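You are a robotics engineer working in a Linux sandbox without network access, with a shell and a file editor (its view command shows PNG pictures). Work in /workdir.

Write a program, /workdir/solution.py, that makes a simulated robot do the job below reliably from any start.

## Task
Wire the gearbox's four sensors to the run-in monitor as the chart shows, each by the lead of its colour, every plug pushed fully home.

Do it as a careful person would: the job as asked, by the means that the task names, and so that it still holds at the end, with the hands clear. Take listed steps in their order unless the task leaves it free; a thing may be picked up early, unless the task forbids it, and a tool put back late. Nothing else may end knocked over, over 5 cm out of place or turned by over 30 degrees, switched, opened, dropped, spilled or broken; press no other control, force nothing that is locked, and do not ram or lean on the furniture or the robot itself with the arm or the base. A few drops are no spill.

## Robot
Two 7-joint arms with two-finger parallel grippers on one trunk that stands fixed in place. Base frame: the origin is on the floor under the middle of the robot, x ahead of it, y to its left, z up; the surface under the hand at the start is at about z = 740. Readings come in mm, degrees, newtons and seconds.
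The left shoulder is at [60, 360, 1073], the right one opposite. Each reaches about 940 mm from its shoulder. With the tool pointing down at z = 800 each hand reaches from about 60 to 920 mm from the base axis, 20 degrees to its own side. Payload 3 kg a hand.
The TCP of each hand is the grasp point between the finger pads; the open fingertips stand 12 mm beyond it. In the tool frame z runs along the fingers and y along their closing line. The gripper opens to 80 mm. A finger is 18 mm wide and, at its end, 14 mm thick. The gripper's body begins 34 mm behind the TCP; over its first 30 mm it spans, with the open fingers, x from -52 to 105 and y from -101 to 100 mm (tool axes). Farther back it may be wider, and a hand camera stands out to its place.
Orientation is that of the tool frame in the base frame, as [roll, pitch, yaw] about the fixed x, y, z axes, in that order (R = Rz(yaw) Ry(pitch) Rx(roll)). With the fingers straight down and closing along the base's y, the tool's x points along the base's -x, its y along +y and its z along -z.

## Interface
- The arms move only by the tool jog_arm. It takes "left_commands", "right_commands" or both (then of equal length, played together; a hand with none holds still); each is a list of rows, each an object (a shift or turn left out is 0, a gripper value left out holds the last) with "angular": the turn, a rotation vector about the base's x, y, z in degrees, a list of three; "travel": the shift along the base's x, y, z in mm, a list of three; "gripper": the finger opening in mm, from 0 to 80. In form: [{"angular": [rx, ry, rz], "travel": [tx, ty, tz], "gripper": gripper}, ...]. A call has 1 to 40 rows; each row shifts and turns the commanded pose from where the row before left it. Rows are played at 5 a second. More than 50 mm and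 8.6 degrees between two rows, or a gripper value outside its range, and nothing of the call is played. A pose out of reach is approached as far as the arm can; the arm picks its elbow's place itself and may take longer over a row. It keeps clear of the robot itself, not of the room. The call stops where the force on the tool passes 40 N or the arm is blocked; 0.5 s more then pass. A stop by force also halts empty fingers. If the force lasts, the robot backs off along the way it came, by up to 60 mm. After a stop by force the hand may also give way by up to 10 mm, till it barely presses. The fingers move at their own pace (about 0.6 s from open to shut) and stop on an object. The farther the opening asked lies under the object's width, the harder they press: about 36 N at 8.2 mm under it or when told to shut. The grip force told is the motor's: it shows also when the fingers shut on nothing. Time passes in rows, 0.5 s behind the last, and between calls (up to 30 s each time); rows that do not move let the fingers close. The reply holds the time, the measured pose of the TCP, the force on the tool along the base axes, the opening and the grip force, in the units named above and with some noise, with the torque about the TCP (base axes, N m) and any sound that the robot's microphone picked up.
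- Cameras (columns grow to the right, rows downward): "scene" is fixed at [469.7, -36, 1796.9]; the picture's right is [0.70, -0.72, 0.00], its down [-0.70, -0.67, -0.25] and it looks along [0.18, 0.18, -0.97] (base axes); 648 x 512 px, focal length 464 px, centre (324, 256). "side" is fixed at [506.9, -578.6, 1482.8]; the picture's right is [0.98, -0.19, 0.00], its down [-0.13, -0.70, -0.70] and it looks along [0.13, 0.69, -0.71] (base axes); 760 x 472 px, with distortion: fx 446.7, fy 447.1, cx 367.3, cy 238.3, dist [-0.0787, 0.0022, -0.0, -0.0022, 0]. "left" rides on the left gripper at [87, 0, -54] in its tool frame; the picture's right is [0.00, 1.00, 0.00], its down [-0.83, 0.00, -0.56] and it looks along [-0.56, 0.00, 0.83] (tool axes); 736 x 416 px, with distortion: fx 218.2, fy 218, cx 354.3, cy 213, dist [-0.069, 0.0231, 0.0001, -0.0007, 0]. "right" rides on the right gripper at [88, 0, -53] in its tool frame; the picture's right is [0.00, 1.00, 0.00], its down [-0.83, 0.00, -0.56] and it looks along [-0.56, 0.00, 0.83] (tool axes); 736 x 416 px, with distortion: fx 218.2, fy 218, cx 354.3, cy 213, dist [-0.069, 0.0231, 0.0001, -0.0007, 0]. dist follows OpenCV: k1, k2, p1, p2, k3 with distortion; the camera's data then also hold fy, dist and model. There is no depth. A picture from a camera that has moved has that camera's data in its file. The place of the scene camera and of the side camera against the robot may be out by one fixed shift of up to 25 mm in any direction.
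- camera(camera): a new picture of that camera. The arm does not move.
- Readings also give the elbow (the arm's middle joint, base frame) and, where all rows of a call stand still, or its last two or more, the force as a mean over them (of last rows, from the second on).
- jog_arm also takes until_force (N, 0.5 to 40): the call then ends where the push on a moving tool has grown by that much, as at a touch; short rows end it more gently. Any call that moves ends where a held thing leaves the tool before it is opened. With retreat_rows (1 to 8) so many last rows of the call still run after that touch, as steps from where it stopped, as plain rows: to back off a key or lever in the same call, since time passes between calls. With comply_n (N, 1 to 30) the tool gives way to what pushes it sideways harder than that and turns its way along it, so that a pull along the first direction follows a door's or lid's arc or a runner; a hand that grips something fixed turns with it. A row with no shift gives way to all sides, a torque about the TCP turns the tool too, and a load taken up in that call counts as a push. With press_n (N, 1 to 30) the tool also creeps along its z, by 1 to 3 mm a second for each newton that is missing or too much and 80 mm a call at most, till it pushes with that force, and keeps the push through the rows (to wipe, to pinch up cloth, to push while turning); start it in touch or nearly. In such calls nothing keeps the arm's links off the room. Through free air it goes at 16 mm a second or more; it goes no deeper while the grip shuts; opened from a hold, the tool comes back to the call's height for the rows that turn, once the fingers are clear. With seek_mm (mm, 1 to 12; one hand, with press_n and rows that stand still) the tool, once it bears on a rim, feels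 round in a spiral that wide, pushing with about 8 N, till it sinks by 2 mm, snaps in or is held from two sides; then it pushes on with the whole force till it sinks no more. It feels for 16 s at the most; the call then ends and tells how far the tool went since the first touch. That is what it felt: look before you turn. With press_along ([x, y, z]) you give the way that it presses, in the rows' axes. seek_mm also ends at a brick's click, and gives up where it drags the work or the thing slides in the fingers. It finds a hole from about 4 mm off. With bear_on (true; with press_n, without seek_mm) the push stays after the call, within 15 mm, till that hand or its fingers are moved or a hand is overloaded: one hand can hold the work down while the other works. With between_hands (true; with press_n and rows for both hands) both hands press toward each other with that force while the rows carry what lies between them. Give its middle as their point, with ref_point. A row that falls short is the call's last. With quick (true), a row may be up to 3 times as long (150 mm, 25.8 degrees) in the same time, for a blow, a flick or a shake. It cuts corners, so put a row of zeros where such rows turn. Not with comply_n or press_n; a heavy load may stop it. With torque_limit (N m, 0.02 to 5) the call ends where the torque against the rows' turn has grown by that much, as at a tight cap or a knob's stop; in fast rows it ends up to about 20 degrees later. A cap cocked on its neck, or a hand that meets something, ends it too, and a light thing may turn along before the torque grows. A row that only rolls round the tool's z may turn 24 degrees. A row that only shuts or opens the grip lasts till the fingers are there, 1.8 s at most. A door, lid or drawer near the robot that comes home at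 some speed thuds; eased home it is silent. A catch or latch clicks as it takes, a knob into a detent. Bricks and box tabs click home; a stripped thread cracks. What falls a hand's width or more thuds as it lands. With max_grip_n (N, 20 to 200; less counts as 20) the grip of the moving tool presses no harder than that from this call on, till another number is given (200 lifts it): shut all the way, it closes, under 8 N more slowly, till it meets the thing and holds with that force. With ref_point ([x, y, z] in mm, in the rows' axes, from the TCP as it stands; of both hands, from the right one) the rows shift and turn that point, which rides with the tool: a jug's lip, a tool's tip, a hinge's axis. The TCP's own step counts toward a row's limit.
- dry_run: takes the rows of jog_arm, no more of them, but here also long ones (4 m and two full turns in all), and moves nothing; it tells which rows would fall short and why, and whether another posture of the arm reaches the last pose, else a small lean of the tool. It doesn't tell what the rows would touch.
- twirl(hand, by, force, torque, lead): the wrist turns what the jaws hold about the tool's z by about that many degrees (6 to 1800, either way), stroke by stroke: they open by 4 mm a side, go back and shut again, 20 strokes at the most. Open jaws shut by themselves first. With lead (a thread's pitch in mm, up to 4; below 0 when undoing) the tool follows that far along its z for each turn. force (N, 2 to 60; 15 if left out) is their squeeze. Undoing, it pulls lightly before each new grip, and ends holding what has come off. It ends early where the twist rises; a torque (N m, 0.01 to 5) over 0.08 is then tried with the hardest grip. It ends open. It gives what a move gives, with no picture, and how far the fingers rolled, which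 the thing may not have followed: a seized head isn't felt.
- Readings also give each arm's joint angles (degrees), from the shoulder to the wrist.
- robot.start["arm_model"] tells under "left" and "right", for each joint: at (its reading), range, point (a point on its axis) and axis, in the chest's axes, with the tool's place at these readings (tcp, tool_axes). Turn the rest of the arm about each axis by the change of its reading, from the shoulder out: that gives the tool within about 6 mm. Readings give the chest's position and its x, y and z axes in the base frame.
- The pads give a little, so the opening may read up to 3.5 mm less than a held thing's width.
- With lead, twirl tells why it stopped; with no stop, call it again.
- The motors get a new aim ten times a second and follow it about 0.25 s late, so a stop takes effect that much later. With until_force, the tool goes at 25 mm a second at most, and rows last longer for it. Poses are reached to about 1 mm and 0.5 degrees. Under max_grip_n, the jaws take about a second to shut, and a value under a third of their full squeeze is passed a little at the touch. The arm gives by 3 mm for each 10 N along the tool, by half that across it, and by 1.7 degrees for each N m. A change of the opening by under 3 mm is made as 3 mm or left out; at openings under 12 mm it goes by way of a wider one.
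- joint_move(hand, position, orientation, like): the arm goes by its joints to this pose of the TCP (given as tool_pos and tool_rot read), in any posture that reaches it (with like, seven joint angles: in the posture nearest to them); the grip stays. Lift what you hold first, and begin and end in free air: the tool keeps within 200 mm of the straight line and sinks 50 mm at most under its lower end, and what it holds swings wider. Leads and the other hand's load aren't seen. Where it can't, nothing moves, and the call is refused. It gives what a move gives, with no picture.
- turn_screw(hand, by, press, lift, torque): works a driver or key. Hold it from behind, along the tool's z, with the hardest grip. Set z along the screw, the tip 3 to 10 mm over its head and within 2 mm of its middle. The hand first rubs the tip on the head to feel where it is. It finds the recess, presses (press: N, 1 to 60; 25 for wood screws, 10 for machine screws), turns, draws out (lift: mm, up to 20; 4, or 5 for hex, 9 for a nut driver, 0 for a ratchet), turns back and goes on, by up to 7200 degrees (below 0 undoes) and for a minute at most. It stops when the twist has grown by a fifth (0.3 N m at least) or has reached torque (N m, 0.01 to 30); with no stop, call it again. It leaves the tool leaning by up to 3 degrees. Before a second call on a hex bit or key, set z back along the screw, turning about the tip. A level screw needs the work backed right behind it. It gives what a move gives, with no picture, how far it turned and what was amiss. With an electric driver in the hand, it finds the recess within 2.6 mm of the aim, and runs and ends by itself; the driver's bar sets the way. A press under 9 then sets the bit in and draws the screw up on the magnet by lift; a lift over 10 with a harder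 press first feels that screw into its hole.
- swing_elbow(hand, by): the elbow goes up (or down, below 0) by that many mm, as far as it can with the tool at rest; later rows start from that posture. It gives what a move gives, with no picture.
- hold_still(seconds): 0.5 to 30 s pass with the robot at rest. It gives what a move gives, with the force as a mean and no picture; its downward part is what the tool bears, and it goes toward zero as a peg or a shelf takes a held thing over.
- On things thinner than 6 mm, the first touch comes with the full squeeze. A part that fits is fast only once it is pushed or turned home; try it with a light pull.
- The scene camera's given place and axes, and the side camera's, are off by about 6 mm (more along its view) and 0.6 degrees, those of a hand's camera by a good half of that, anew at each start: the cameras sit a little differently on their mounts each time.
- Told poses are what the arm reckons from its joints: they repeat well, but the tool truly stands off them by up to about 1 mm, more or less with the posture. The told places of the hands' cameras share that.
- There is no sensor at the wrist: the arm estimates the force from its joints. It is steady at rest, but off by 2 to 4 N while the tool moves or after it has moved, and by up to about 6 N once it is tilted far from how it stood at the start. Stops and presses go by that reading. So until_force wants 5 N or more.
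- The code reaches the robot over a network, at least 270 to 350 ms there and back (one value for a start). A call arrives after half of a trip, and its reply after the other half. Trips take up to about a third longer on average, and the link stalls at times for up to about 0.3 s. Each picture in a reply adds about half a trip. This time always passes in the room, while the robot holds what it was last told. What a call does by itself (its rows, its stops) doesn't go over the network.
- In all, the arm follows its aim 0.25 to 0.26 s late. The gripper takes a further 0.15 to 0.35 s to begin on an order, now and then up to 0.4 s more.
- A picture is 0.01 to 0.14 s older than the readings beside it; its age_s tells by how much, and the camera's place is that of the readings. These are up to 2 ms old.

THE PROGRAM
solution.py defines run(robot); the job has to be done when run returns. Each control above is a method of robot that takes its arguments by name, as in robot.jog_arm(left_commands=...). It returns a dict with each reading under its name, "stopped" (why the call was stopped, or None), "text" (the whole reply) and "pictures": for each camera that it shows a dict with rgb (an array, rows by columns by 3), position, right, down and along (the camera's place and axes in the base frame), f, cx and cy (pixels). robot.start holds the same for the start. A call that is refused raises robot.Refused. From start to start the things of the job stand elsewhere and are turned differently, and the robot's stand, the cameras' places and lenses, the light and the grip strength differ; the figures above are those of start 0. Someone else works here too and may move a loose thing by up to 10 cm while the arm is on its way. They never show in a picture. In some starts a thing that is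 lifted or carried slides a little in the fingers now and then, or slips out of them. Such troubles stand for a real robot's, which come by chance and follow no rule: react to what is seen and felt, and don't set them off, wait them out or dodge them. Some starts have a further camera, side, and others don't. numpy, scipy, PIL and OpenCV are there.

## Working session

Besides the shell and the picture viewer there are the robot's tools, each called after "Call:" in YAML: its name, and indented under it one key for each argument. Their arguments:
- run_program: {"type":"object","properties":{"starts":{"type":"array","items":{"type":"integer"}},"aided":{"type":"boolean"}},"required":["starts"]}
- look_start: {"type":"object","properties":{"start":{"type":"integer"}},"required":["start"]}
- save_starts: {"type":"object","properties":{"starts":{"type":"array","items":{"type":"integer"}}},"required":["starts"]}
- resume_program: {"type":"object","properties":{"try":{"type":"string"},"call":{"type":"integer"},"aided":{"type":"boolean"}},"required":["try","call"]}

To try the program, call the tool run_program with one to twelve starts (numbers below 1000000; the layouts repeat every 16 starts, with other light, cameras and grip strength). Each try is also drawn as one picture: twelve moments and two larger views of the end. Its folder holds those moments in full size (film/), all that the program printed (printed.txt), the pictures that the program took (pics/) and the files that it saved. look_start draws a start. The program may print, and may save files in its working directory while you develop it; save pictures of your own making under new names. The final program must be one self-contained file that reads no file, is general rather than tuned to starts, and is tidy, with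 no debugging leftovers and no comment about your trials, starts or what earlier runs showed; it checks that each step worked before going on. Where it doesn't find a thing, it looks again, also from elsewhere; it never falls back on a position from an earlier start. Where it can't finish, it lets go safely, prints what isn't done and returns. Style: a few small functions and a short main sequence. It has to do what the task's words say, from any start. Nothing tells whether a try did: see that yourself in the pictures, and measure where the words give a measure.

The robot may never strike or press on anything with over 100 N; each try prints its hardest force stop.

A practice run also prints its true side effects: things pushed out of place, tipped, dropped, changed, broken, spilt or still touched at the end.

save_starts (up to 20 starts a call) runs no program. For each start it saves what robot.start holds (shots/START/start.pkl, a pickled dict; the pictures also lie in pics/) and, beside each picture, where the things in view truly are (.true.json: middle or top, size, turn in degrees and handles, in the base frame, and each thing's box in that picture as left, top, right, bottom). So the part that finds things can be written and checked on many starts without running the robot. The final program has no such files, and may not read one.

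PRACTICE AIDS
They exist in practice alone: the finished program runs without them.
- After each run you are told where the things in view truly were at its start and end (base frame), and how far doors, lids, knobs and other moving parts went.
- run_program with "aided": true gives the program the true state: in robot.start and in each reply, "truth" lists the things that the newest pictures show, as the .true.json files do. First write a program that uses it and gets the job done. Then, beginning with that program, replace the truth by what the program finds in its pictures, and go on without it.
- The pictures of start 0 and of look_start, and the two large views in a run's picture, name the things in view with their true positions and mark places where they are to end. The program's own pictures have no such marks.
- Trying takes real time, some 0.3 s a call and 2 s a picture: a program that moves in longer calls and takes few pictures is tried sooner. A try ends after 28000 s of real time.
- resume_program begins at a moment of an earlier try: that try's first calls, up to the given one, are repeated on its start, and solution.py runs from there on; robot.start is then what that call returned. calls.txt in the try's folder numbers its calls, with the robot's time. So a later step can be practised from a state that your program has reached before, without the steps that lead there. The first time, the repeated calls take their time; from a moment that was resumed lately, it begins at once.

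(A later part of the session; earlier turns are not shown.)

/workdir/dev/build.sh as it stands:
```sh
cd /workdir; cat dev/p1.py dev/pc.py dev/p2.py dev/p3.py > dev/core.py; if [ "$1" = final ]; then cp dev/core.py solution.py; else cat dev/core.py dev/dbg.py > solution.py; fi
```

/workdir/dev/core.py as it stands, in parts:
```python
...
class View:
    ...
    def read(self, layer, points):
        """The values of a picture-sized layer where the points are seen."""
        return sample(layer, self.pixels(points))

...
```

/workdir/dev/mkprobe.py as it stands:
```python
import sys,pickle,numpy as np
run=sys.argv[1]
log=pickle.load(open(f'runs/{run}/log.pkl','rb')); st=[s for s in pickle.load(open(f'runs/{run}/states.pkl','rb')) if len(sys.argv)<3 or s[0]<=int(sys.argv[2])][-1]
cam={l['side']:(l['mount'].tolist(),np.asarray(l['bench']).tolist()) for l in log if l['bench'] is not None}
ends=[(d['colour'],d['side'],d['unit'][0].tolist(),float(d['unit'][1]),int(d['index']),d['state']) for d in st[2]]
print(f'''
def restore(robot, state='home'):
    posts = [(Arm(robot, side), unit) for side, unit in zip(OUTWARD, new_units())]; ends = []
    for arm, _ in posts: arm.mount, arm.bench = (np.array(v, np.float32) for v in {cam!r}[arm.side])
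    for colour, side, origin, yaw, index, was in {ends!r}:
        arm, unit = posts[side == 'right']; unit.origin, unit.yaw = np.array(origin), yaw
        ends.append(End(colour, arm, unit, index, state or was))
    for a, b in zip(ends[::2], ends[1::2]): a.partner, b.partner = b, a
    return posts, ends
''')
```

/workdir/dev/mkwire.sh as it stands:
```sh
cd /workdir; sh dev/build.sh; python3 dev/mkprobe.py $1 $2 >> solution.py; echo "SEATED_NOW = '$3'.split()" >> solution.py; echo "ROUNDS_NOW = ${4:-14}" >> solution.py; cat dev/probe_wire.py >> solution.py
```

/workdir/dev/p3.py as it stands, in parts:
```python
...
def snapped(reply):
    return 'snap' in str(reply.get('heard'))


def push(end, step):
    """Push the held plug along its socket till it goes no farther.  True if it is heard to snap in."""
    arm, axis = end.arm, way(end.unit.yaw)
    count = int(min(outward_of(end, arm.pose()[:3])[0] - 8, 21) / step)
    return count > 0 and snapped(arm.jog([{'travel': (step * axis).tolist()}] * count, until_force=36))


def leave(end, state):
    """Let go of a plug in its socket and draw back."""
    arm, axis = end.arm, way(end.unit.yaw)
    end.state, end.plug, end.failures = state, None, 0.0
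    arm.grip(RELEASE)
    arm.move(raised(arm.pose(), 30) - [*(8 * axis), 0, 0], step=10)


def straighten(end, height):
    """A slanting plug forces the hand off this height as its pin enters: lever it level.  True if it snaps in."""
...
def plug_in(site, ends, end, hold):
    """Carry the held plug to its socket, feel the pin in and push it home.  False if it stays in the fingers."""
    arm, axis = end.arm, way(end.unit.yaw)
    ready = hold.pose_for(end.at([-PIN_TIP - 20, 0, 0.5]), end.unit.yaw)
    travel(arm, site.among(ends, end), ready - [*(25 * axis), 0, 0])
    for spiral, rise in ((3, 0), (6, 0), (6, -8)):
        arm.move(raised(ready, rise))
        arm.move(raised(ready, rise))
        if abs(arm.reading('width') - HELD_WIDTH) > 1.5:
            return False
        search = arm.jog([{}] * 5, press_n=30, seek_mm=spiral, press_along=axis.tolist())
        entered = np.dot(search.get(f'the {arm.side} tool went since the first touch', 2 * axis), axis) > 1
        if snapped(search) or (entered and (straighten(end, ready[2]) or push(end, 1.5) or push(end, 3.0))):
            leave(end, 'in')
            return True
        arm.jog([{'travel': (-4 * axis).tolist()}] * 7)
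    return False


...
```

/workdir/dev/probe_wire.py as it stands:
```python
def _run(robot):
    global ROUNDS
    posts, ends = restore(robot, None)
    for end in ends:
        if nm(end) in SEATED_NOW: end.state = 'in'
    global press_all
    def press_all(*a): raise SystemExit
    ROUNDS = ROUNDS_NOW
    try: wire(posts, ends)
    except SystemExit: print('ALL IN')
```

Call:
resume_program:
  try: "035_start93"
  call: 419
  aided: true

```text
start 93: the program ran to its end; ended at 1544 s after 112 calls; force stops 2, the hardest at 42 N; side effects: none; picture: runs/059_start93/film.png
truly, at the start (base frame, mm): red lead middle [576.0, -119.0, 743.0]; red plug middle [550.0, 164.0, 747.0], turned 6.0 degrees; red plug middle [602.0, -403.0, 747.0], turned 6.0 degrees; blue lead middle [677.0, 98.0, 743.0]; blue plug middle [693.0, 383.0, 747.0], turned -6.0 degrees; blue plug middle [664.0, -186.0, 747.0], turned -2.0 degrees; yellow lead middle [634.0, -113.0, 743.0]; yellow plug middle [658.0, 161.0, 747.0], turned -21.0 degrees; yellow plug middle [649.0, -394.0, 747.0], turned 3.0 degrees; green lead middle [605.0, -28.0, 743.0]; green plug middle [605.0, 253.0, 747.0], turned -8.0 degrees; green plug middle [615.0, -311.0, 747.0], turned 1.0 degrees
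truly, at the end (base frame, mm): red lead middle [572.0, 22.0, 757.0]; red plug middle [669.0, 239.0, 785.0], turned -87.0 degrees; red plug middle [669.0, -186.0, 785.0], turned 93.0 degrees; blue lead middle [576.0, 55.0, 773.0]; blue plug middle [670.0, 180.0, 786.0], turned 89.0 degrees; blue plug middle [669.0, -82.0, 786.0], turned 92.0 degrees; yellow lead middle [561.0, -81.0, 757.0]; yellow plug middle [670.0, 120.0, 786.0], turned -89.0 degrees; yellow plug middle [670.0, -238.0, 786.0], turned 92.0 degrees; green lead middle [567.0, -35.0, 759.0]; green plug middle [670.0, 60.0, 786.0], turned -90.0 degrees; green plug middle [670.0, -134.0, 786.0], turned -90.0 degrees
bm nosnap bm gm
```

```bash
cd /workdir; cut -c1-620 runs/059_start93/detail.txt | sed -E 's/\(the readings are from after the stop\)//'
```

```text
t=1172.6 pic0 gm[-110,155]-80 bm[-185,83]-85
  -> plug bm
   grasp ([-11.0, 0.0, 8.192304845413265, 0.0, 30.0], 0.5)
   hold [11.   0.  -9.7] True 13.3
   ready pic3 (array([-5.1,  0.4, -6.4]), [624.0, -82.0, 789.0], 106) [62, 45, -27, 119, 46, -3, 0]
     jog r 1224.5 seek [665.8 -88.9 801.7  -0.3  30.3] [-7.7  2.2  3. ] 13.3 ['went [0.0, -5.9, 5.7]']
{'the right tool went since the first touch': [0.0, -5.9, 5.7]} ['stopped', 'text', 'time', 'left_tool_pos', 'left_tool_rot', 'left_wrist_force', 'left_mean force', 'left_torque', 'left_width', 'left_grasp_force', 'left_joint angles', 'left_elbow', 'right_tool_pos', 'right_tool_rot', 'right_wrist_force', 'right_mean force', 'right_torque', 'right_width', 'right_grasp_force', 'right_joint angles', 'right_elbow', "right joints allow a turn about the tool's z of", 'the right tool went since the first touch', 'chest position', 'chest axes', 'stops so far', 'truth', 'pictures']
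   ready pic4 (array([-4.4,  0.3, -6.4]), [625.0, -82.0, 788.0], 106) [61, 45, -27, 119, 45, -3, 0]
     jog r 1250.9 seek [665.7 -79.7 799.2  -0.   29.9] [-6.3 -1.1 -1.7] 13.3 ['went [0.4, 3.4, 3.5]']
   ready pic5 (array([-4.7,  0. , -6.6]), [625.0, -83.0, 781.0], 107) [59, 45, -25, 119, 43, -5, 1]
     jog r 1277.1 seek [663.8 -80.4 792.2  -0.2  30.5] [-8.   3.7 -2. ] 13.3 ['went [-0.4, 2.4, 5.7]']
   NOT IN
   laid [-191,67] [758.1 -89.8  29.8]
t=1323.2 pic6 gm[-110,155]-80 bm[-192,63]-86
  -> plug bm
   grasp ([-11.0, 0.0, 8.192304845413265, 0.0, 30.0], 0.5)
   hold [11.   0.  -9.5] True 13.3
   ready pic9 (array([ 6.9, -0.2, -6.5]), [636.0, -83.0, 789.0], 107) [61, 44, -27, 120, 39, -4, 5]
     jog r 1382.6 seek [655.8 -86.6 795.5   0.1  30.1] [-8.2  4.2  1. ] 12.9 ['went [0.9, -4.0, 0.5]']
   ready pic10 (array([ 6.1, -0.2, -6.2]), [635.0, -83.0, 789.0], 112) [60, 44, -27, 120, 38, -4, 6]
     jog r 1407.9 seek [655.9 -84.2 801.4  -0.1  30.1] [-10.5   1.9   3.4] 12.9 ['went [0.0, -1.2, 6.2]']
   ready pic11 (array([ 6. ,  0.7, -6. ]), [635.0, -82.0, 781.0], 112) [58, 44, -25, 120, 37, -5, 7]
     jog r 1424.7 seek [657.5 -82.4 781.7   0.2  31.8] [-7.2 -0.4  0.7] 12.9 ['went [1.3, 0.1, -4.2]', 'stopped in row 5: sank']
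     jog r 1427.6 None [658.4 -82.7 783.4   0.4  30.2] [-13.5   1.3 -15.8] 12.9 []
     jog r 1430.5 None [659.5 -82.6 797.2   0.2  30.3] [-12.4  -0.5 -12.8] 12.9 []
     jog r 1433.3 None [659.5 -82.5 797.2   0.2  30.6] [-14.3  -1.4  -6.9] 12.9 []
     jog r 1436.3 None [659.7 -82.5 797.    0.2  31. ] [-16.   -2.5  -1.1] 12.9 []
     jog r 1439.3 36 [664.1 -82.2 796.5   0.1  30.9] [-6.2 -1.   3.5] 12.9 ['heard: snap', 'stopped in row 11: force passed its limit at 42 N ']
t=1462.7 pic12 gm[-110,155]-81
  -> plug gm
   grasp ([-11.0, 0.0, 8.192304845413265, -10.0, 30.0], 1.3)
   hold [ 11.    0.  -10.1] True 12.9
   ready pic15 (array([  7.1,   0.2, -10. ]), [636.0, -134.0, 786.0], 90) [49, 40, -20, 126, 35, -10, 2]
     jog r 1527.4 seek [ 659.8 -135.4  795.7    1.2   30.5] [-9.  -0.4  2.9] 12.9 ['went [4.3, -1.2, -0.2]']
     jog r 1530.4 36 [ 662.5 -135.1  795.6    1.2   30. ] [-6.4  2.2  2.7] 12.9 ['heard: snap', 'stopped in row 11: force passed its limit at 42 N ']
```

```bash
cd /workdir; python3 - <<'E'
s=open('dev/p3.py').read()
old=s[s.index("        entered = np.dot"):s.index("            leave(end, 'in')")]
new='''        sunk = np.dot(search.get(f'the {arm.side} tool went since the first touch', [0, 0, 0]), axis)
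        entered = search['stopped'] or sunk > 1
        if snapped(search) or (entered and (straighten(end, ready[2]) or push(end, 1.5) or push(end, 3.0))):
'''
s=s.replace(old,new)
open('dev/p3.py','w').write(s)
E
sed -n '/^def straighten/,/^def press_home/p' dev/p3.py; grep -n -E "^t=" runs/039_start108/detail.txt | cut -c1-170 | head -30; awk 'NR==123||NR==124||NR==412||NR==413' runs/039_start108/calls.txt | cut -c1-120
```

```text
def straighten(end, height):
    """A slanting plug forces the hand off this height as its pin enters: lever it level.  True if it snaps in."""
    arm, axis = end.arm, way(end.unit.yaw)
    off = arm.pose()[2] - height
    for goal in (height, height - 4 * np.sign(off)) if abs(off) > 3 else ():
        for _ in range(4):
            rise = goal - arm.pose()[2]
            rows = [{'travel': [0, 0, float(np.clip(0.15 * rise, -1.2, 1.2))]}] * 10
            if abs(rise) > 1.2 and snapped(arm.jog(rows, press_n=15, press_along=axis.tolist())):
                return True
        if push(end, 1.5):
            return True
    return False


def plug_in(site, ends, end, hold):
    """Carry the held plug to its socket, feel the pin in and push it home.  False if it stays in the fingers."""
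    arm, axis = end.arm, way(end.unit.yaw)
    ready = hold.pose_for(end.at([-PIN_TIP - 20, 0, 0.5]), end.unit.yaw)
    travel(arm, site.among(ends, end), ready - [*(25 * axis), 0, 0])
    for spiral, rise in ((3, 0), (6, 0), (6, -8)):
        arm.move(raised(ready, rise))
        arm.move(raised(ready, rise))
        if abs(arm.reading('width') - HELD_WIDTH) > 1.5:
            return False
        search = arm.jog([{}] * 5, press_n=30, seek_mm=spiral, press_along=axis.tolist())
        sunk = np.dot(search.get(f'the {arm.side} tool went since the first touch', [0, 0, 0]), axis)
        entered = search['stopped'] or sunk > 1
        if snapped(search) or (entered and (straighten(end, ready[2]) or push(end, 1.5) or push(end, 3.0))):
            leave(end, 'in')
            return True
        arm.jog([{'travel': (-4 * axis).tolist()}] * 7)
    return False


def press_home(site, end):
2:t=81.1 pic15 rg[-59,32]88 rm[-93,230]-94 yg[-127,104]84 ym[-146,159]-90 gg[-273,147]95 gm[-227,114]-85 bg[-56,199]84 bm[-117,59]-97
7:t=145.8 pic18 rg[-222,103]92 rm[-87,135]-80 yg[-127,105]84 ym[-146,159]-91 gg[-273,148]95 gm[-228,113]-86 bg[-57,199]84 bm[-117,59]-97
12:t=214.7 pic21 rg[-221,102]92 rm[-87,135]-80 yg[-127,105]84 ym[-146,159]-91 gg[-273,147]94 gm[-227,113]-86 bm[-116,47]-93
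17:t=281.8 pic24 rg[-213,113]94 rm[-7,10]-158 yg[-127,105]83 ym[-146,159]-91 gg[-273,147]95 gm[-227,114]-85
24:t=349.6 pic28 rg[-212,114]89 rm:loose yg[-128,103]89 ym[-146,158]-92 gg[-273,146]95 gm[-227,112]-86
33:t=423.2 pic32 rg[-204,115]74 rm[-7,13]-175 yg[-127,105]84 ym[-146,159]-91 gg[-273,147]95 gm[-227,114]-86
40:t=490.9 pic36 rg[-198,112]63 rm[-7,10]-89 yg[-128,103]88 ym[-146,158]-93 gg[-273,146]94 gm[-228,113]-86
49:t=566.5 pic40 rg[-199,114]64 rm[-9,7]-90 yg[-127,105]84 ym[-146,159]-91 gg[-273,147]94 gm[-227,113]-86
56:t=639.2 pic44 rg[-210,117]78 rm[-8,4]-82 yg[-128,103]89 ym[-146,158]-93 gg[-273,146]94 gm[-227,113]-86
61:t=704.2 pic47 rg[-210,117]79 rm[-8,5]-79 ym[-146,156]-93 gg[-273,146]95 gm[-227,112]-86
66:t=768.6 pic50 rm[-12,10]-50 ym[-146,156]-93 gg[-273,146]94 gm[-228,113]-86
71:t=841.1 pic53 rm[-12,11]-50 ym[-147,156]-93 gm[-229,117]-74
76:t=908.9 pic56 rm[-12,10]-51 ym[-146,156]-93
81:t=971.6 pic59 rm[-12,10]-49
84:t=1000.1 pic63 rm[-13,11]-58
87:t=1026.3 pic67 rm[-13,11]-55
90:t=1053.3 pic71 rm[-12,11]-51
93:t=1081.7 pic75 rm[-13,11]-57
96:t=1107.9 pic79 rm[-13,11]-55
99:t=1134.7 pic83 rm[-12,10]-49
102:t=1163.2 pic87 rm[-13,11]-58
105:t=1189.3 pic91 rm[-13,11]-54
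108:t=1216.1 pic95 rm[-12,11]-51
111:t=1244.5 pic99 rm[-13,11]-59
114:t=1270.5 pic103 rm[-13,11]-54
117:t=1297.3 pic107 rm[-12,10]-50
120:t=1325.8 pic111 rm[-14,11]-59
123:t=1352.1 pic115 rm[-13,11]-56
126:t=1378.9 pic119 rm[-12,10]-51
129:t=1407.3 pic123 rm[-13,11]-58
123 282.6 s camera
124 285.9 s dry_run
412 972.4 s camera
413 977.7 s jog_arm
```

```bash
cd /workdir; sh dev/mkwire.sh 039_start108 24 "bg bm" 14
```

```text
(no output)
```

Call:
resume_program:
  try: "039_start108"
  call: 123

```text
start 108: the program ran to its end; ended at 770 s after 188 calls; force stops 0; side effects: none; picture: runs/060_start108/film.png
truly, at the start (base frame, mm): red lead middle [561.0, 48.0, 743.0]; red plug middle [578.0, 332.0, 747.0], turned -3.0 degrees; red plug middle [542.0, -236.0, 747.0], turned -3.0 degrees; blue lead middle [548.0, 215.0, 743.0]; blue plug middle [581.0, 498.0, 747.0], turned -6.0 degrees; blue plug middle [517.0, -68.0, 747.0], turned -6.0 degrees; yellow lead middle [498.0, 119.0, 743.0]; yellow plug middle [509.0, 403.0, 747.0], turned -2.0 degrees; yellow plug middle [488.0, -166.0, 747.0], turned -2.0 degrees; green lead middle [385.0, 162.0, 743.0]; green plug middle [363.0, 446.0, 747.0], turned 5.0 degrees; green plug middle [406.0, -122.0, 747.0], turned 5.0 degrees
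truly, at the end (base frame, mm): red lead middle [523.0, 176.0, 767.0]; red plug middle [620.0, 390.0, 786.0], turned 91.0 degrees; red plug middle [620.0, -36.0, 786.0], turned 89.0 degrees; blue lead middle [497.0, 168.0, 756.0]; blue plug middle [620.0, 330.0, 786.0], turned -86.0 degrees; blue plug middle [620.0, 68.0, 786.0], turned 93.0 degrees; yellow lead middle [505.0, 107.0, 757.0]; yellow plug middle [620.0, 270.0, 786.0], turned -88.0 degrees; yellow plug middle [620.0, -88.0, 786.0], turned 91.0 degrees; green lead middle [478.0, 118.0, 761.0]; green plug middle [620.0, 210.0, 786.0], turned -90.0 degrees; green plug middle [620.0, 16.0, 786.0], turned 89.0 degrees
ALL IN
rm:drag yg rg rm gm gg ym
```

```bash
cd /workdir; sh dev/mkwire.sh 039_start108 59 "bg bm rg yg ym gg gm" 8
```

```text
(no output)
```

Call:
resume_program:
  try: "039_start108"
  call: 412

```text
start 108: the program ran to its end; ended at 1161 s after 80 calls; force stops 0; side effects: none; picture: runs/061_start108/film.png
truly, at the start (base frame, mm): red lead middle [561.0, 48.0, 743.0]; red plug middle [578.0, 332.0, 747.0], turned -3.0 degrees; red plug middle [542.0, -236.0, 747.0], turned -3.0 degrees; blue lead middle [548.0, 215.0, 743.0]; blue plug middle [581.0, 498.0, 747.0], turned -6.0 degrees; blue plug middle [517.0, -68.0, 747.0], turned -6.0 degrees; yellow lead middle [498.0, 119.0, 743.0]; yellow plug middle [509.0, 403.0, 747.0], turned -2.0 degrees; yellow plug middle [488.0, -166.0, 747.0], turned -2.0 degrees; green lead middle [385.0, 162.0, 743.0]; green plug middle [363.0, 446.0, 747.0], turned 5.0 degrees; green plug middle [406.0, -122.0, 747.0], turned 5.0 degrees
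truly, at the end (base frame, mm): red lead middle [529.0, 173.0, 768.0]; red plug middle [620.0, 390.0, 786.0], turned 90.0 degrees; red plug middle [620.0, -36.0, 786.0], turned 88.0 degrees; blue lead middle [496.0, 167.0, 756.0]; blue plug middle [620.0, 330.0, 786.0], turned -86.0 degrees; blue plug middle [619.0, 68.0, 785.0], turned 95.0 degrees; yellow lead middle [505.0, 104.0, 757.0]; yellow plug middle [620.0, 270.0, 785.0], turned -85.0 degrees; yellow plug middle [619.0, -88.0, 786.0], turned 87.0 degrees; green lead middle [481.0, 129.0, 758.0]; green plug middle [620.0, 210.0, 785.0], turned -86.0 degrees; green plug middle [620.0, 16.0, 786.0], turned 91.0 degrees
ALL IN
rm:drag rm m rm
```

```bash
cd /workdir; sh dev/mkwire.sh 039_start108 59 "bg bm rm yg ym gg gm" 8
```

```text
(no output)
```

Call:
resume_program:
  try: "038_start108"
  call: 311

```text
start 108: the program ran to its end; ended at 778 s after 8 calls; force stops 0; side effects: none; picture: runs/062_start108/film.png
truly, at the start (base frame, mm): red lead middle [561.0, 48.0, 743.0]; red plug middle [578.0, 332.0, 747.0], turned -3.0 degrees; red plug middle [542.0, -236.0, 747.0], turned -3.0 degrees; blue lead middle [548.0, 215.0, 743.0]; blue plug middle [581.0, 498.0, 747.0], turned -6.0 degrees; blue plug middle [517.0, -68.0, 747.0], turned -6.0 degrees; yellow lead middle [498.0, 119.0, 743.0]; yellow plug middle [509.0, 403.0, 747.0], turned -2.0 degrees; yellow plug middle [488.0, -166.0, 747.0], turned -2.0 degrees; green lead middle [385.0, 162.0, 743.0]; green plug middle [363.0, 446.0, 747.0], turned 5.0 degrees; green plug middle [406.0, -122.0, 747.0], turned 5.0 degrees
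truly, at the end (base frame, mm): red lead middle [514.0, 146.0, 751.0]; red plug middle [621.0, 368.0, 747.0], turned -31.0 degrees; red plug middle [619.0, -35.0, 786.0], turned 90.0 degrees; blue lead middle [495.0, 177.0, 759.0]; blue plug middle [620.0, 330.0, 786.0], turned -88.0 degrees; blue plug middle [620.0, 68.0, 786.0], turned 91.0 degrees; yellow lead middle [503.0, 103.0, 758.0]; yellow plug middle [620.0, 270.0, 786.0], turned -89.0 degrees; yellow plug middle [619.0, -88.0, 785.0], turned 94.0 degrees; green lead middle [480.0, 124.0, 759.0]; green plug middle [620.0, 210.0, 786.0], turned -88.0 degrees; green plug middle [620.0, 16.0, 785.0], turned 94.0 degrees
ALL IN
```

```bash
cd /workdir; sh dev/mkwire.sh 039_start108 24 "bg bm rm yg ym gg gm" 8; grep -o "'red', 'left'[^)]*)" solution.py
```

```text
'red', 'left', [634.700862445934, 299.42521421972634, 739.69974686683], 0.17821995427599766, 0, 'loose')
```

Call:
resume_program:
  try: "038_start108"
  call: 311

```text
start 108: the program ran to its end; ended at 1060 s after 155 calls; force stops 0; side effects: none; picture: runs/063_start108/film.png
truly, at the start (base frame, mm): red lead middle [561.0, 48.0, 743.0]; red plug middle [578.0, 332.0, 747.0], turned -3.0 degrees; red plug middle [542.0, -236.0, 747.0], turned -3.0 degrees; blue lead middle [548.0, 215.0, 743.0]; blue plug middle [581.0, 498.0, 747.0], turned -6.0 degrees; blue plug middle [517.0, -68.0, 747.0], turned -6.0 degrees; yellow lead middle [498.0, 119.0, 743.0]; yellow plug middle [509.0, 403.0, 747.0], turned -2.0 degrees; yellow plug middle [488.0, -166.0, 747.0], turned -2.0 degrees; green lead middle [385.0, 162.0, 743.0]; green plug middle [363.0, 446.0, 747.0], turned 5.0 degrees; green plug middle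 [406.0, -122.0, 747.0], turned 5.0 degrees
truly, at the end (base frame, mm): red lead middle [529.0, 189.0, 761.0]; red plug middle [620.0, 390.0, 786.0], turned -88.0 degrees; red plug middle [619.0, -36.0, 785.0], turned 93.0 degrees; blue lead middle [512.0, 216.0, 767.0]; blue plug middle [619.0, 330.0, 785.0], turned -82.0 degrees; blue plug middle [620.0, 68.0, 786.0], turned 92.0 degrees; yellow lead middle [505.0, 94.0, 759.0]; yellow plug middle [618.0, 270.0, 786.0], turned -90.0 degrees; yellow plug middle [619.0, -88.0, 785.0], turned 94.0 degrees; green lead middle [480.0, 122.0, 758.0]; green plug middle [620.0, 210.0, 786.0], turned -88.0 degrees; green plug middle [620.0, 16.0, 785.0], turned 94.0 degrees
ALL IN
rg:drag T rg m T T rg:drag rg
```

```bash
cd /workdir; sh dev/build.sh; cp dev/core.py dev/final_v3.py; python3 -c "import ast;ast.parse(open('solution.py').read())"; tail -5 solution.py; cat dev/det.sh
```

```text
    if 'file' in k or not str(a[0]).startswith('Trying'): _print(*a, **k)
def run(robot):
    try: _run(robot)
    finally:
        pickle.dump(LOG, open('log.pkl', 'wb')); pickle.dump(STATES, open('states.pkl', 'wb')); print(' '.join(STEPS))
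#!/bin/sh
# compact view of a detail log: drops uneventful lines
for r in "$@"; do echo "== $r"; grep -v "ready pic\|seek.*heard: snap\| 36 \[.*\[.stopped in row 1[0-2]: force rose\|grasp (.*, [0-5]\.[0-9])$\|hold .* True" /workdir/runs/$r/detail.txt | cut -c1-215; done
```

Call:
run_program:
  starts: [150,151,153,156,157,167,166,172,173,169,144,152]

```text
start 150: the program ran to its end; ended at 1364 s after 535 calls; force stops 3, the hardest at 43 N; side effects: none; picture: runs/064_start150/film.png
truly, at the start (base frame, mm): red lead middle [719.0, -28.0, 743.0]; red plug middle [741.0, 255.0, 747.0], turned 2.0 degrees; red plug middle [693.0, -310.0, 747.0], turned 4.0 degrees; blue lead middle [688.0, 66.0, 743.0]; blue plug middle [716.0, 348.0, 747.0], turned -6.0 degrees; blue plug middle [673.0, -218.0, 747.0], turned -2.0 degrees; yellow lead middle [690.0, 69.0, 744.0]; yellow plug middle [654.0, 347.0, 747.0], turned 4.0 degrees; yellow plug middle [735.0, -210.0, 747.0], turned 9.0 degrees; green lead middle [711.0, 195.0, 743.0]; green plug middle [658.0, 469.0, 747.0], turned 11.0 degrees; green plug middle [762.0, -77.0, 747.0], turned -11.0 degrees
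truly, at the end (base frame, mm): red lead middle [678.0, 124.0, 757.0]; red plug middle [769.0, 340.0, 785.0], turned -83.0 degrees; red plug middle [770.0, -86.0, 786.0], turned 90.0 degrees; blue lead middle [655.0, 189.0, 761.0]; blue plug middle [770.0, 280.0, 786.0], turned -88.0 degrees; blue plug middle [770.0, 18.0, 786.0], turned 91.0 degrees; yellow lead middle [654.0, 43.0, 758.0]; yellow plug middle [770.0, 220.0, 786.0], turned -87.0 degrees; yellow plug middle [770.0, -138.0, 786.0], turned 90.0 degrees; green lead middle [686.0, 111.0, 767.0]; green plug middle [770.0, 160.0, 786.0], turned 90.0 degrees; green plug middle [770.0, -34.0, 786.0], turned 91.0 degrees
All eight plugs are home.
gm:drag rg:move gm bm yg ym m rm gg nosnap ym gg rg bg:drag T bg:drag bg P P P P P P P P

start 151: the program ran to its end; ended at 1257 s after 526 calls; force stops 4, the hardest at 44 N; side effects: none; picture: runs/064_start151/film.png
truly, at the start (base frame, mm): red lead middle [774.0, 85.0, 743.0]; red plug middle [752.0, 369.0, 747.0], turned 5.0 degrees; red plug middle [795.0, -199.0, 747.0], turned 5.0 degrees; blue lead middle [683.0, 98.0, 743.0]; blue plug middle [725.0, 376.0, 747.0], turned -10.0 degrees; blue plug middle [663.0, -185.0, 747.0], turned -5.0 degrees; yellow lead middle [694.0, 253.0, 743.0]; yellow plug middle [632.0, 530.0, 747.0], turned 13.0 degrees; yellow plug middle [757.0, -25.0, 747.0], turned 13.0 degrees; green lead middle [552.0, 232.0, 743.0]; green plug middle [495.0, 511.0, 747.0], turned 12.0 degrees; green plug middle [610.0, -46.0, 747.0], turned 12.0 degrees
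truly, at the end (base frame, mm): red lead middle [682.0, 235.0, 765.0]; red plug middle [770.0, 440.0, 786.0], turned -88.0 degrees; red plug middle [770.0, 14.0, 786.0], turned 90.0 degrees; blue lead middle [669.0, 233.0, 761.0]; blue plug middle [770.0, 380.0, 786.0], turned -90.0 degrees; blue plug middle [770.0, 118.0, 786.0], turned 90.0 degrees; yellow lead middle [652.0, 148.0, 759.0]; yellow plug middle [770.0, 320.0, 786.0], turned -88.0 degrees; yellow plug middle [770.0, -38.0, 786.0], turned -91.0 degrees; green lead middle [637.0, 200.0, 758.0]; green plug middle [770.0, 260.0, 786.0], turned -87.0 degrees; green plug middle [770.0, 66.0, 786.0], turned 90.0 degrees
All eight plugs are home.
bg:move T bg:move rg:drag rm:move ym:move rg:move rm gm yg bm ym gg bg m rg bg P P P P P P P P

start 153: the program ran to its end; ended at 1035 s after 420 calls; force stops 1, the hardest at 40 N; side effects: none; picture: runs/064_start153/film.png
truly, at the start (base frame, mm): red lead middle [657.0, 106.0, 743.0]; red plug middle [642.0, 390.0, 747.0], turned 4.0 degrees; red plug middle [672.0, -178.0, 747.0], turned 4.0 degrees; blue lead middle [607.0, 39.0, 743.0]; blue plug middle [599.0, 323.0, 747.0], turned 2.0 degrees; blue plug middle [615.0, -246.0, 747.0], turned 2.0 degrees; yellow lead middle [456.0, -27.0, 743.0]; yellow plug middle [508.0, 253.0, 747.0], turned -10.0 degrees; yellow plug middle [405.0, -307.0, 747.0], turned -10.0 degrees; green lead middle [533.0, 207.0, 743.0]; green plug middle [561.0, 490.0, 747.0], turned -5.0 degrees; green plug middle [505.0, -76.0, 747.0], turned -5.0 degrees
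truly, at the end (base frame, mm): red lead middle [575.0, 130.0, 765.0]; red plug middle [670.0, 340.0, 785.0], turned -85.0 degrees; red plug middle [670.0, -86.0, 786.0], turned 91.0 degrees; blue lead middle [552.0, 108.0, 761.0]; blue plug middle [670.0, 280.0, 786.0], turned -90.0 degrees; blue plug middle [670.0, 18.0, 786.0], turned 92.0 degrees; yellow lead middle [551.0, 46.0, 759.0]; yellow plug middle [670.0, 220.0, 786.0], turned -89.0 degrees; yellow plug middle [670.0, -138.0, 785.0], turned 93.0 degrees; green lead middle [530.0, 69.0, 757.0]; green plug middle [670.0, 160.0, 786.0], turned -90.0 degrees; green plug middle [670.0, -34.0, 786.0], turned 90.0 degrees
All eight plugs are home.
rm:drag gm:move rg:move rm bm gg ym yg bg rg gm P P P P P P P P

start 156: the program ran to its end; ended at 918 s after 375 calls; force stops 0; side effects: none; picture: runs/064_start156/film.png
truly, at the start (base frame, mm): red lead middle [561.0, 48.0, 743.0]; red plug middle [578.0, 332.0, 747.0], turned -3.0 degrees; red plug middle [542.0, -236.0, 747.0], turned -3.0 degrees; blue lead middle [548.0, 215.0, 743.0]; blue plug middle [581.0, 498.0, 747.0], turned -6.0 degrees; blue plug middle [517.0, -68.0, 747.0], turned -6.0 degrees; yellow lead middle [498.0, 119.0, 743.0]; yellow plug middle [509.0, 403.0, 747.0], turned -2.0 degrees; yellow plug middle [488.0, -166.0, 747.0], turned -2.0 degrees; green lead middle [385.0, 162.0, 743.0]; green plug middle [363.0, 446.0, 747.0], turned 5.0 degrees; green plug middle [406.0, -121.0, 747.0], turned 5.0 degrees
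truly, at the end (base frame, mm): red lead middle [528.0, 175.0, 759.0]; red plug middle [620.0, 390.0, 786.0], turned -87.0 degrees; red plug middle [620.0, -36.0, 786.0], turned 92.0 degrees; blue lead middle [506.0, 217.0, 758.0]; blue plug middle [620.0, 330.0, 786.0], turned -88.0 degrees; blue plug middle [620.0, 68.0, 786.0], turned 90.0 degrees; yellow lead middle [514.0, 113.0, 757.0]; yellow plug middle [620.0, 270.0, 786.0], turned -89.0 degrees; yellow plug middle [620.0, -88.0, 786.0], turned 90.0 degrees; green lead middle [479.0, 115.0, 758.0]; green plug middle [620.0, 210.0, 786.0], turned -89.0 degrees; green plug middle [620.0, 16.0, 786.0], turned 91.0 degrees
All eight plugs are home.
rg:move bg bm rm yg rg gm gg ym P P P P P P P P

start 157: the program ran to its end; ended at 1233 s after 502 calls; force stops 0; side effects: none; picture: runs/064_start157/film.png
truly, at the start (base frame, mm): red lead middle [576.0, -119.0, 743.0]; red plug middle [550.0, 164.0, 747.0], turned 6.0 degrees; red plug middle [602.0, -403.0, 747.0], turned 6.0 degrees; blue lead middle [677.0, 99.0, 743.0]; blue plug middle [693.0, 383.0, 747.0], turned -6.0 degrees; blue plug middle [664.0, -186.0, 747.0], turned -2.0 degrees; yellow lead middle [635.0, -112.0, 743.0]; yellow plug middle [658.0, 161.0, 747.0], turned -21.0 degrees; yellow plug middle [649.0, -394.0, 747.0], turned 3.0 degrees; green lead middle [605.0, -28.0, 743.0]; green plug middle [605.0, 253.0, 747.0], turned -8.0 degrees; green plug middle [615.0, -311.0, 747.0], turned 1.0 degrees
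truly, at the end (base frame, mm): red lead middle [576.0, 18.0, 767.0]; red plug middle [670.0, 240.0, 786.0], turned -90.0 degrees; red plug middle [670.0, -186.0, 786.0], turned 92.0 degrees; blue lead middle [540.0, 72.0, 757.0]; blue plug middle [670.0, 180.0, 786.0], turned -87.0 degrees; blue plug middle [670.0, -82.0, 786.0], turned 91.0 degrees; yellow lead middle [557.0, -58.0, 756.0]; yellow plug middle [670.0, 120.0, 786.0], turned -90.0 degrees; yellow plug middle [670.0, -238.0, 786.0], turned 90.0 degrees; green lead middle [542.0, -36.0, 758.0]; green plug middle [670.0, 60.0, 786.0], turned -90.0 degrees; green plug middle [670.0, -134.0, 786.0], turned 92.0 degrees
All eight plugs are home.
bm:drag yg:move bg:move ym bm T rm gm bm m bm gg bg rg m yg rg P P P P P P P P

start 167: the program ran to its end; ended at 1143 s after 446 calls; force stops 3, the hardest at 42 N; side effects: none; picture: runs/064_start167/film.png
truly, at the start (base frame, mm): red lead middle [774.0, 85.0, 743.0]; red plug middle [752.0, 369.0, 747.0], turned 5.0 degrees; red plug middle [795.0, -199.0, 747.0], turned 5.0 degrees; blue lead middle [683.0, 98.0, 743.0]; blue plug middle [725.0, 376.0, 747.0], turned -10.0 degrees; blue plug middle [663.0, -185.0, 747.0], turned -5.0 degrees; yellow lead middle [694.0, 253.0, 743.0]; yellow plug middle [632.0, 530.0, 747.0], turned 13.0 degrees; yellow plug middle [757.0, -25.0, 747.0], turned 13.0 degrees; green lead middle [552.0, 232.0, 743.0]; green plug middle [495.0, 511.0, 747.0], turned 12.0 degrees; green plug middle [610.0, -46.0, 747.0], turned 12.0 degrees
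truly, at the end (base frame, mm): red lead middle [674.0, 227.0, 761.0]; red plug middle [770.0, 440.0, 786.0], turned -89.0 degrees; red plug middle [770.0, 14.0, 786.0], turned 92.0 degrees; blue lead middle [674.0, 262.0, 756.0]; blue plug middle [770.0, 380.0, 786.0], turned -88.0 degrees; blue plug middle [770.0, 118.0, 786.0], turned 91.0 degrees; yellow lead middle [651.0, 149.0, 761.0]; yellow plug middle [770.0, 320.0, 786.0], turned -90.0 degrees; yellow plug middle [770.0, -38.0, 786.0], turned -90.0 degrees; green lead middle [630.0, 173.0, 757.0]; green plug middle [770.0, 260.0, 786.0], turned -88.0 degrees; green plug middle [770.0, 66.0, 786.0], turned 90.0 degrees
All eight plugs are home.
rg:drag bg:move ym:move rg:move yg bm bg rm rg gg gm ym P P P P P P P P

start 166: the program ran to its end; ended at 1075 s after 445 calls; force stops 1, the hardest at 42 N; side effects: none; picture: runs/064_start166/film.png
truly, at the start (base frame, mm): red lead middle [719.0, -28.0, 743.0]; red plug middle [741.0, 255.0, 747.0], turned 2.0 degrees; red plug middle [693.0, -310.0, 747.0], turned 4.0 degrees; blue lead middle [688.0, 66.0, 743.0]; blue plug middle [716.0, 348.0, 747.0], turned -6.0 degrees; blue plug middle [673.0, -218.0, 747.0], turned -2.0 degrees; yellow lead middle [690.0, 69.0, 744.0]; yellow plug middle [654.0, 347.0, 747.0], turned 4.0 degrees; yellow plug middle [735.0, -210.0, 747.0], turned 9.0 degrees; green lead middle [711.0, 195.0, 743.0]; green plug middle [658.0, 469.0, 747.0], turned 11.0 degrees; green plug middle [762.0, -77.0, 747.0], turned -11.0 degrees
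truly, at the end (base frame, mm): red lead middle [673.0, 127.0, 763.0]; red plug middle [770.0, 340.0, 786.0], turned -87.0 degrees; red plug middle [770.0, -86.0, 786.0], turned 90.0 degrees; blue lead middle [634.0, 158.0, 759.0]; blue plug middle [770.0, 280.0, 786.0], turned -90.0 degrees; blue plug middle [770.0, 18.0, 786.0], turned 90.0 degrees; yellow lead middle [654.0, 48.0, 759.0]; yellow plug middle [770.0, 220.0, 786.0], turned -90.0 degrees; yellow plug middle [770.0, -138.0, 786.0], turned 92.0 degrees; green lead middle [635.0, 93.0, 758.0]; green plug middle [770.0, 160.0, 786.0], turned -89.0 degrees; green plug middle [770.0, -34.0, 786.0], turned -90.0 degrees
All eight plugs are home.
gm:drag rg:move gm:move yg gg gm bm m bm ym rm rg bg P P P P P P P P

start 172: the program ran to its end; ended at 1065 s after 437 calls; force stops 1, the hardest at 41 N; side effects: none; picture: runs/064_start172/film.png
truly, at the start (base frame, mm): red lead middle [561.0, 48.0, 743.0]; red plug middle [578.0, 332.0, 747.0], turned -3.0 degrees; red plug middle [542.0, -236.0, 747.0], turned -3.0 degrees; blue lead middle [548.0, 215.0, 743.0]; blue plug middle [581.0, 498.0, 747.0], turned -6.0 degrees; blue plug middle [517.0, -68.0, 747.0], turned -6.0 degrees; yellow lead middle [498.0, 119.0, 743.0]; yellow plug middle [509.0, 403.0, 747.0], turned -2.0 degrees; yellow plug middle [488.0, -166.0, 747.0], turned -2.0 degrees; green lead middle [385.0, 162.0, 743.0]; green plug middle [363.0, 446.0, 747.0], turned 5.0 degrees; green plug middle [406.0, -121.0, 747.0], turned 5.0 degrees
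truly, at the end (base frame, mm): red lead middle [523.0, 178.0, 763.0]; red plug middle [620.0, 390.0, 786.0], turned -88.0 degrees; red plug middle [620.0, -36.0, 786.0], turned 92.0 degrees; blue lead middle [499.0, 167.0, 759.0]; blue plug middle [620.0, 330.0, 786.0], turned -90.0 degrees; blue plug middle [620.0, 68.0, 786.0], turned 90.0 degrees; yellow lead middle [506.0, 105.0, 758.0]; yellow plug middle [620.0, 270.0, 786.0], turned -90.0 degrees; yellow plug middle [620.0, -88.0, 786.0], turned 92.0 degrees; green lead middle [480.0, 127.0, 758.0]; green plug middle [620.0, 210.0, 786.0], turned -89.0 degrees; green plug middle [620.0, 16.0, 786.0], turned 91.0 degrees
All eight plugs are home.
rg:move T rg:move yg bg gm bm m rm rg bm gg ym P P P P P P P P

start 173: the program ran to its end; ended at 1702 s after 714 calls; force stops 6, the hardest at 48 N; side effects: none; picture: runs/064_start173/film.png
truly, at the start (base frame, mm): red lead middle [576.0, -119.0, 743.0]; red plug middle [550.0, 164.0, 747.0], turned 6.0 degrees; red plug middle [602.0, -403.0, 747.0], turned 6.0 degrees; blue lead middle [677.0, 98.0, 743.0]; blue plug middle [693.0, 383.0, 747.0], turned -6.0 degrees; blue plug middle [664.0, -186.0, 747.0], turned -2.0 degrees; yellow lead middle [634.0, -113.0, 743.0]; yellow plug middle [658.0, 161.0, 747.0], turned -21.0 degrees; yellow plug middle [649.0, -394.0, 747.0], turned 3.0 degrees; green lead middle [605.0, -28.0, 743.0]; green plug middle [605.0, 253.0, 747.0], turned -8.0 degrees; green plug middle [615.0, -311.0, 747.0], turned 1.0 degrees
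truly, at the end (base frame, mm): red lead middle [580.0, 9.0, 768.0]; red plug middle [670.0, 240.0, 786.0], turned -90.0 degrees; red plug middle [669.0, -186.0, 785.0], turned 97.0 degrees; blue lead middle [566.0, 62.0, 774.0]; blue plug middle [670.0, 180.0, 786.0], turned -89.0 degrees; blue plug middle [670.0, -82.0, 786.0], turned -90.0 degrees; yellow lead middle [572.0, -64.0, 761.0]; yellow plug middle [670.0, 120.0, 786.0], turned -90.0 degrees; yellow plug middle [670.0, -238.0, 786.0], turned 92.0 degrees; green lead middle [534.0, -8.0, 757.0]; green plug middle [670.0, 60.0, 786.0], turned -89.0 degrees; green plug middle [670.0, -134.0, 786.0], turned 91.0 degrees
All eight plugs are home.
bm:drag bm:move yg:move ym gg rm yg bg bm rg gm m T hook T hook T hook gm T gm T gm T gm:drag T gm T gm m T gm P P P P P P P P

start 169: the program ran to its end; ended at 996 s after 420 calls; force stops 0; side effects: none; picture: runs/064_start169/film.png
truly, at the start (base frame, mm): red lead middle [657.0, 106.0, 743.0]; red plug middle [642.0, 390.0, 747.0], turned 4.0 degrees; red plug middle [672.0, -179.0, 747.0], turned 4.0 degrees; blue lead middle [607.0, 39.0, 743.0]; blue plug middle [599.0, 323.0, 747.0], turned 2.0 degrees; blue plug middle [615.0, -246.0, 747.0], turned 2.0 degrees; yellow lead middle [456.0, -27.0, 743.0]; yellow plug middle [508.0, 253.0, 747.0], turned -10.0 degrees; yellow plug middle [404.0, -307.0, 747.0], turned -10.0 degrees; green lead middle [533.0, 207.0, 743.0]; green plug middle [562.0, 490.0, 747.0], turned -5.0 degrees; green plug middle [505.0, -76.0, 747.0], turned -5.0 degrees
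truly, at the end (base frame, mm): red lead middle [578.0, 127.0, 758.0]; red plug middle [670.0, 340.0, 786.0], turned -90.0 degrees; red plug middle [670.0, -86.0, 786.0], turned 90.0 degrees; blue lead middle [561.0, 96.0, 763.0]; blue plug middle [670.0, 280.0, 786.0], turned -90.0 degrees; blue plug middle [670.0, 18.0, 786.0], turned 91.0 degrees; yellow lead middle [553.0, 44.0, 757.0]; yellow plug middle [670.0, 220.0, 786.0], turned -86.0 degrees; yellow plug middle [670.0, -138.0, 786.0], turned 90.0 degrees; green lead middle [588.0, 119.0, 764.0]; green plug middle [670.0, 160.0, 786.0], turned 90.0 degrees; green plug middle [670.0, -34.0, 786.0], turned 90.0 degrees
All eight plugs are home.
rm:drag T gm:move bg:move rm gm bm rg ym yg gg bg P P P P P P P P

start 144: the program ran to its end; ended at 1017 s after 433 calls; force stops 0; side effects: none; picture: runs/064_start144/film.png
truly, at the start (base frame, mm): red lead middle [574.0, 77.0, 743.0]; red plug middle [614.0, 358.0, 747.0], turned -8.0 degrees; red plug middle [535.0, -205.0, 747.0], turned -8.0 degrees; blue lead middle [611.0, 174.0, 743.0]; blue plug middle [647.0, 457.0, 747.0], turned -7.0 degrees; blue plug middle [576.0, -108.0, 747.0], turned -7.0 degrees; yellow lead middle [493.0, 22.0, 743.0]; yellow plug middle [535.0, 304.0, 747.0], turned -8.0 degrees; yellow plug middle [451.0, -259.0, 747.0], turned -8.0 degrees; green lead middle [463.0, 125.0, 743.0]; green plug middle [496.0, 408.0, 747.0], turned -6.0 degrees; green plug middle [430.0, -158.0, 747.0], turned -6.0 degrees
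truly, at the end (base frame, mm): red lead middle [575.0, 172.0, 757.0]; red plug middle [670.0, 390.0, 786.0], turned -88.0 degrees; red plug middle [670.0, -36.0, 786.0], turned 90.0 degrees; blue lead middle [540.0, 181.0, 760.0]; blue plug middle [670.0, 330.0, 786.0], turned 90.0 degrees; blue plug middle [670.0, 68.0, 786.0], turned 90.0 degrees; yellow lead middle [566.0, 106.0, 758.0]; yellow plug middle [670.0, 270.0, 786.0], turned -88.0 degrees; yellow plug middle [670.0, -88.0, 786.0], turned 90.0 degrees; green lead middle [530.0, 125.0, 759.0]; green plug middle [670.0, 210.0, 785.0], turned -86.0 degrees; green plug middle [670.0, 16.0, 786.0], turned 92.0 degrees
All eight plugs are home.
bg:move gg bm gm ym yg T rm rg yg bg m bg P P P P P P P P

start 152: the program ran to its end; ended at 1242 s after 511 calls; force stops 0; side effects: none; picture: runs/064_start152/film.png
truly, at the start (base frame, mm): red lead middle [548.0, -101.0, 743.0]; red plug middle [503.0, 178.0, 747.0], turned 7.0 degrees; red plug middle [603.0, -379.0, 747.0], turned 10.0 degrees; blue lead middle [524.0, 45.0, 743.0]; blue plug middle [536.0, 326.0, 747.0], turned -3.0 degrees; blue plug middle [512.0, -232.0, 747.0], turned 13.0 degrees; yellow lead middle [345.0, -82.0, 743.0]; yellow plug middle [310.0, 190.0, 747.0], turned -5.0 degrees; yellow plug middle [402.0, -355.0, 747.0], turned 8.0 degrees; green lead middle [331.0, -14.0, 743.0]; green plug middle [352.0, 270.0, 747.0], turned -4.0 degrees; green plug middle [304.0, -297.0, 747.0], turned -5.0 degrees
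truly, at the end (base frame, mm): red lead middle [511.0, 29.0, 760.0]; red plug middle [570.0, 240.0, 786.0], turned -90.0 degrees; red plug middle [570.0, -186.0, 786.0], turned -90.0 degrees; blue lead middle [441.0, 34.0, 758.0]; blue plug middle [569.0, 180.0, 785.0], turned -89.0 degrees; blue plug middle [570.0, -82.0, 786.0], turned 90.0 degrees; yellow lead middle [451.0, -55.0, 761.0]; yellow plug middle [570.0, 120.0, 786.0], turned -90.0 degrees; yellow plug middle [570.0, -238.0, 786.0], turned 90.0 degrees; green lead middle [431.0, -24.0, 758.0]; green plug middle [570.0, 60.0, 786.0], turned -90.0 degrees; green plug middle [570.0, -134.0, 786.0], turned 92.0 degrees
All eight plugs are home.
rg:move bg:move bm rm T rm m gg:move rg rm gg yg gm bg ym P P P P P P P P gg:press
```

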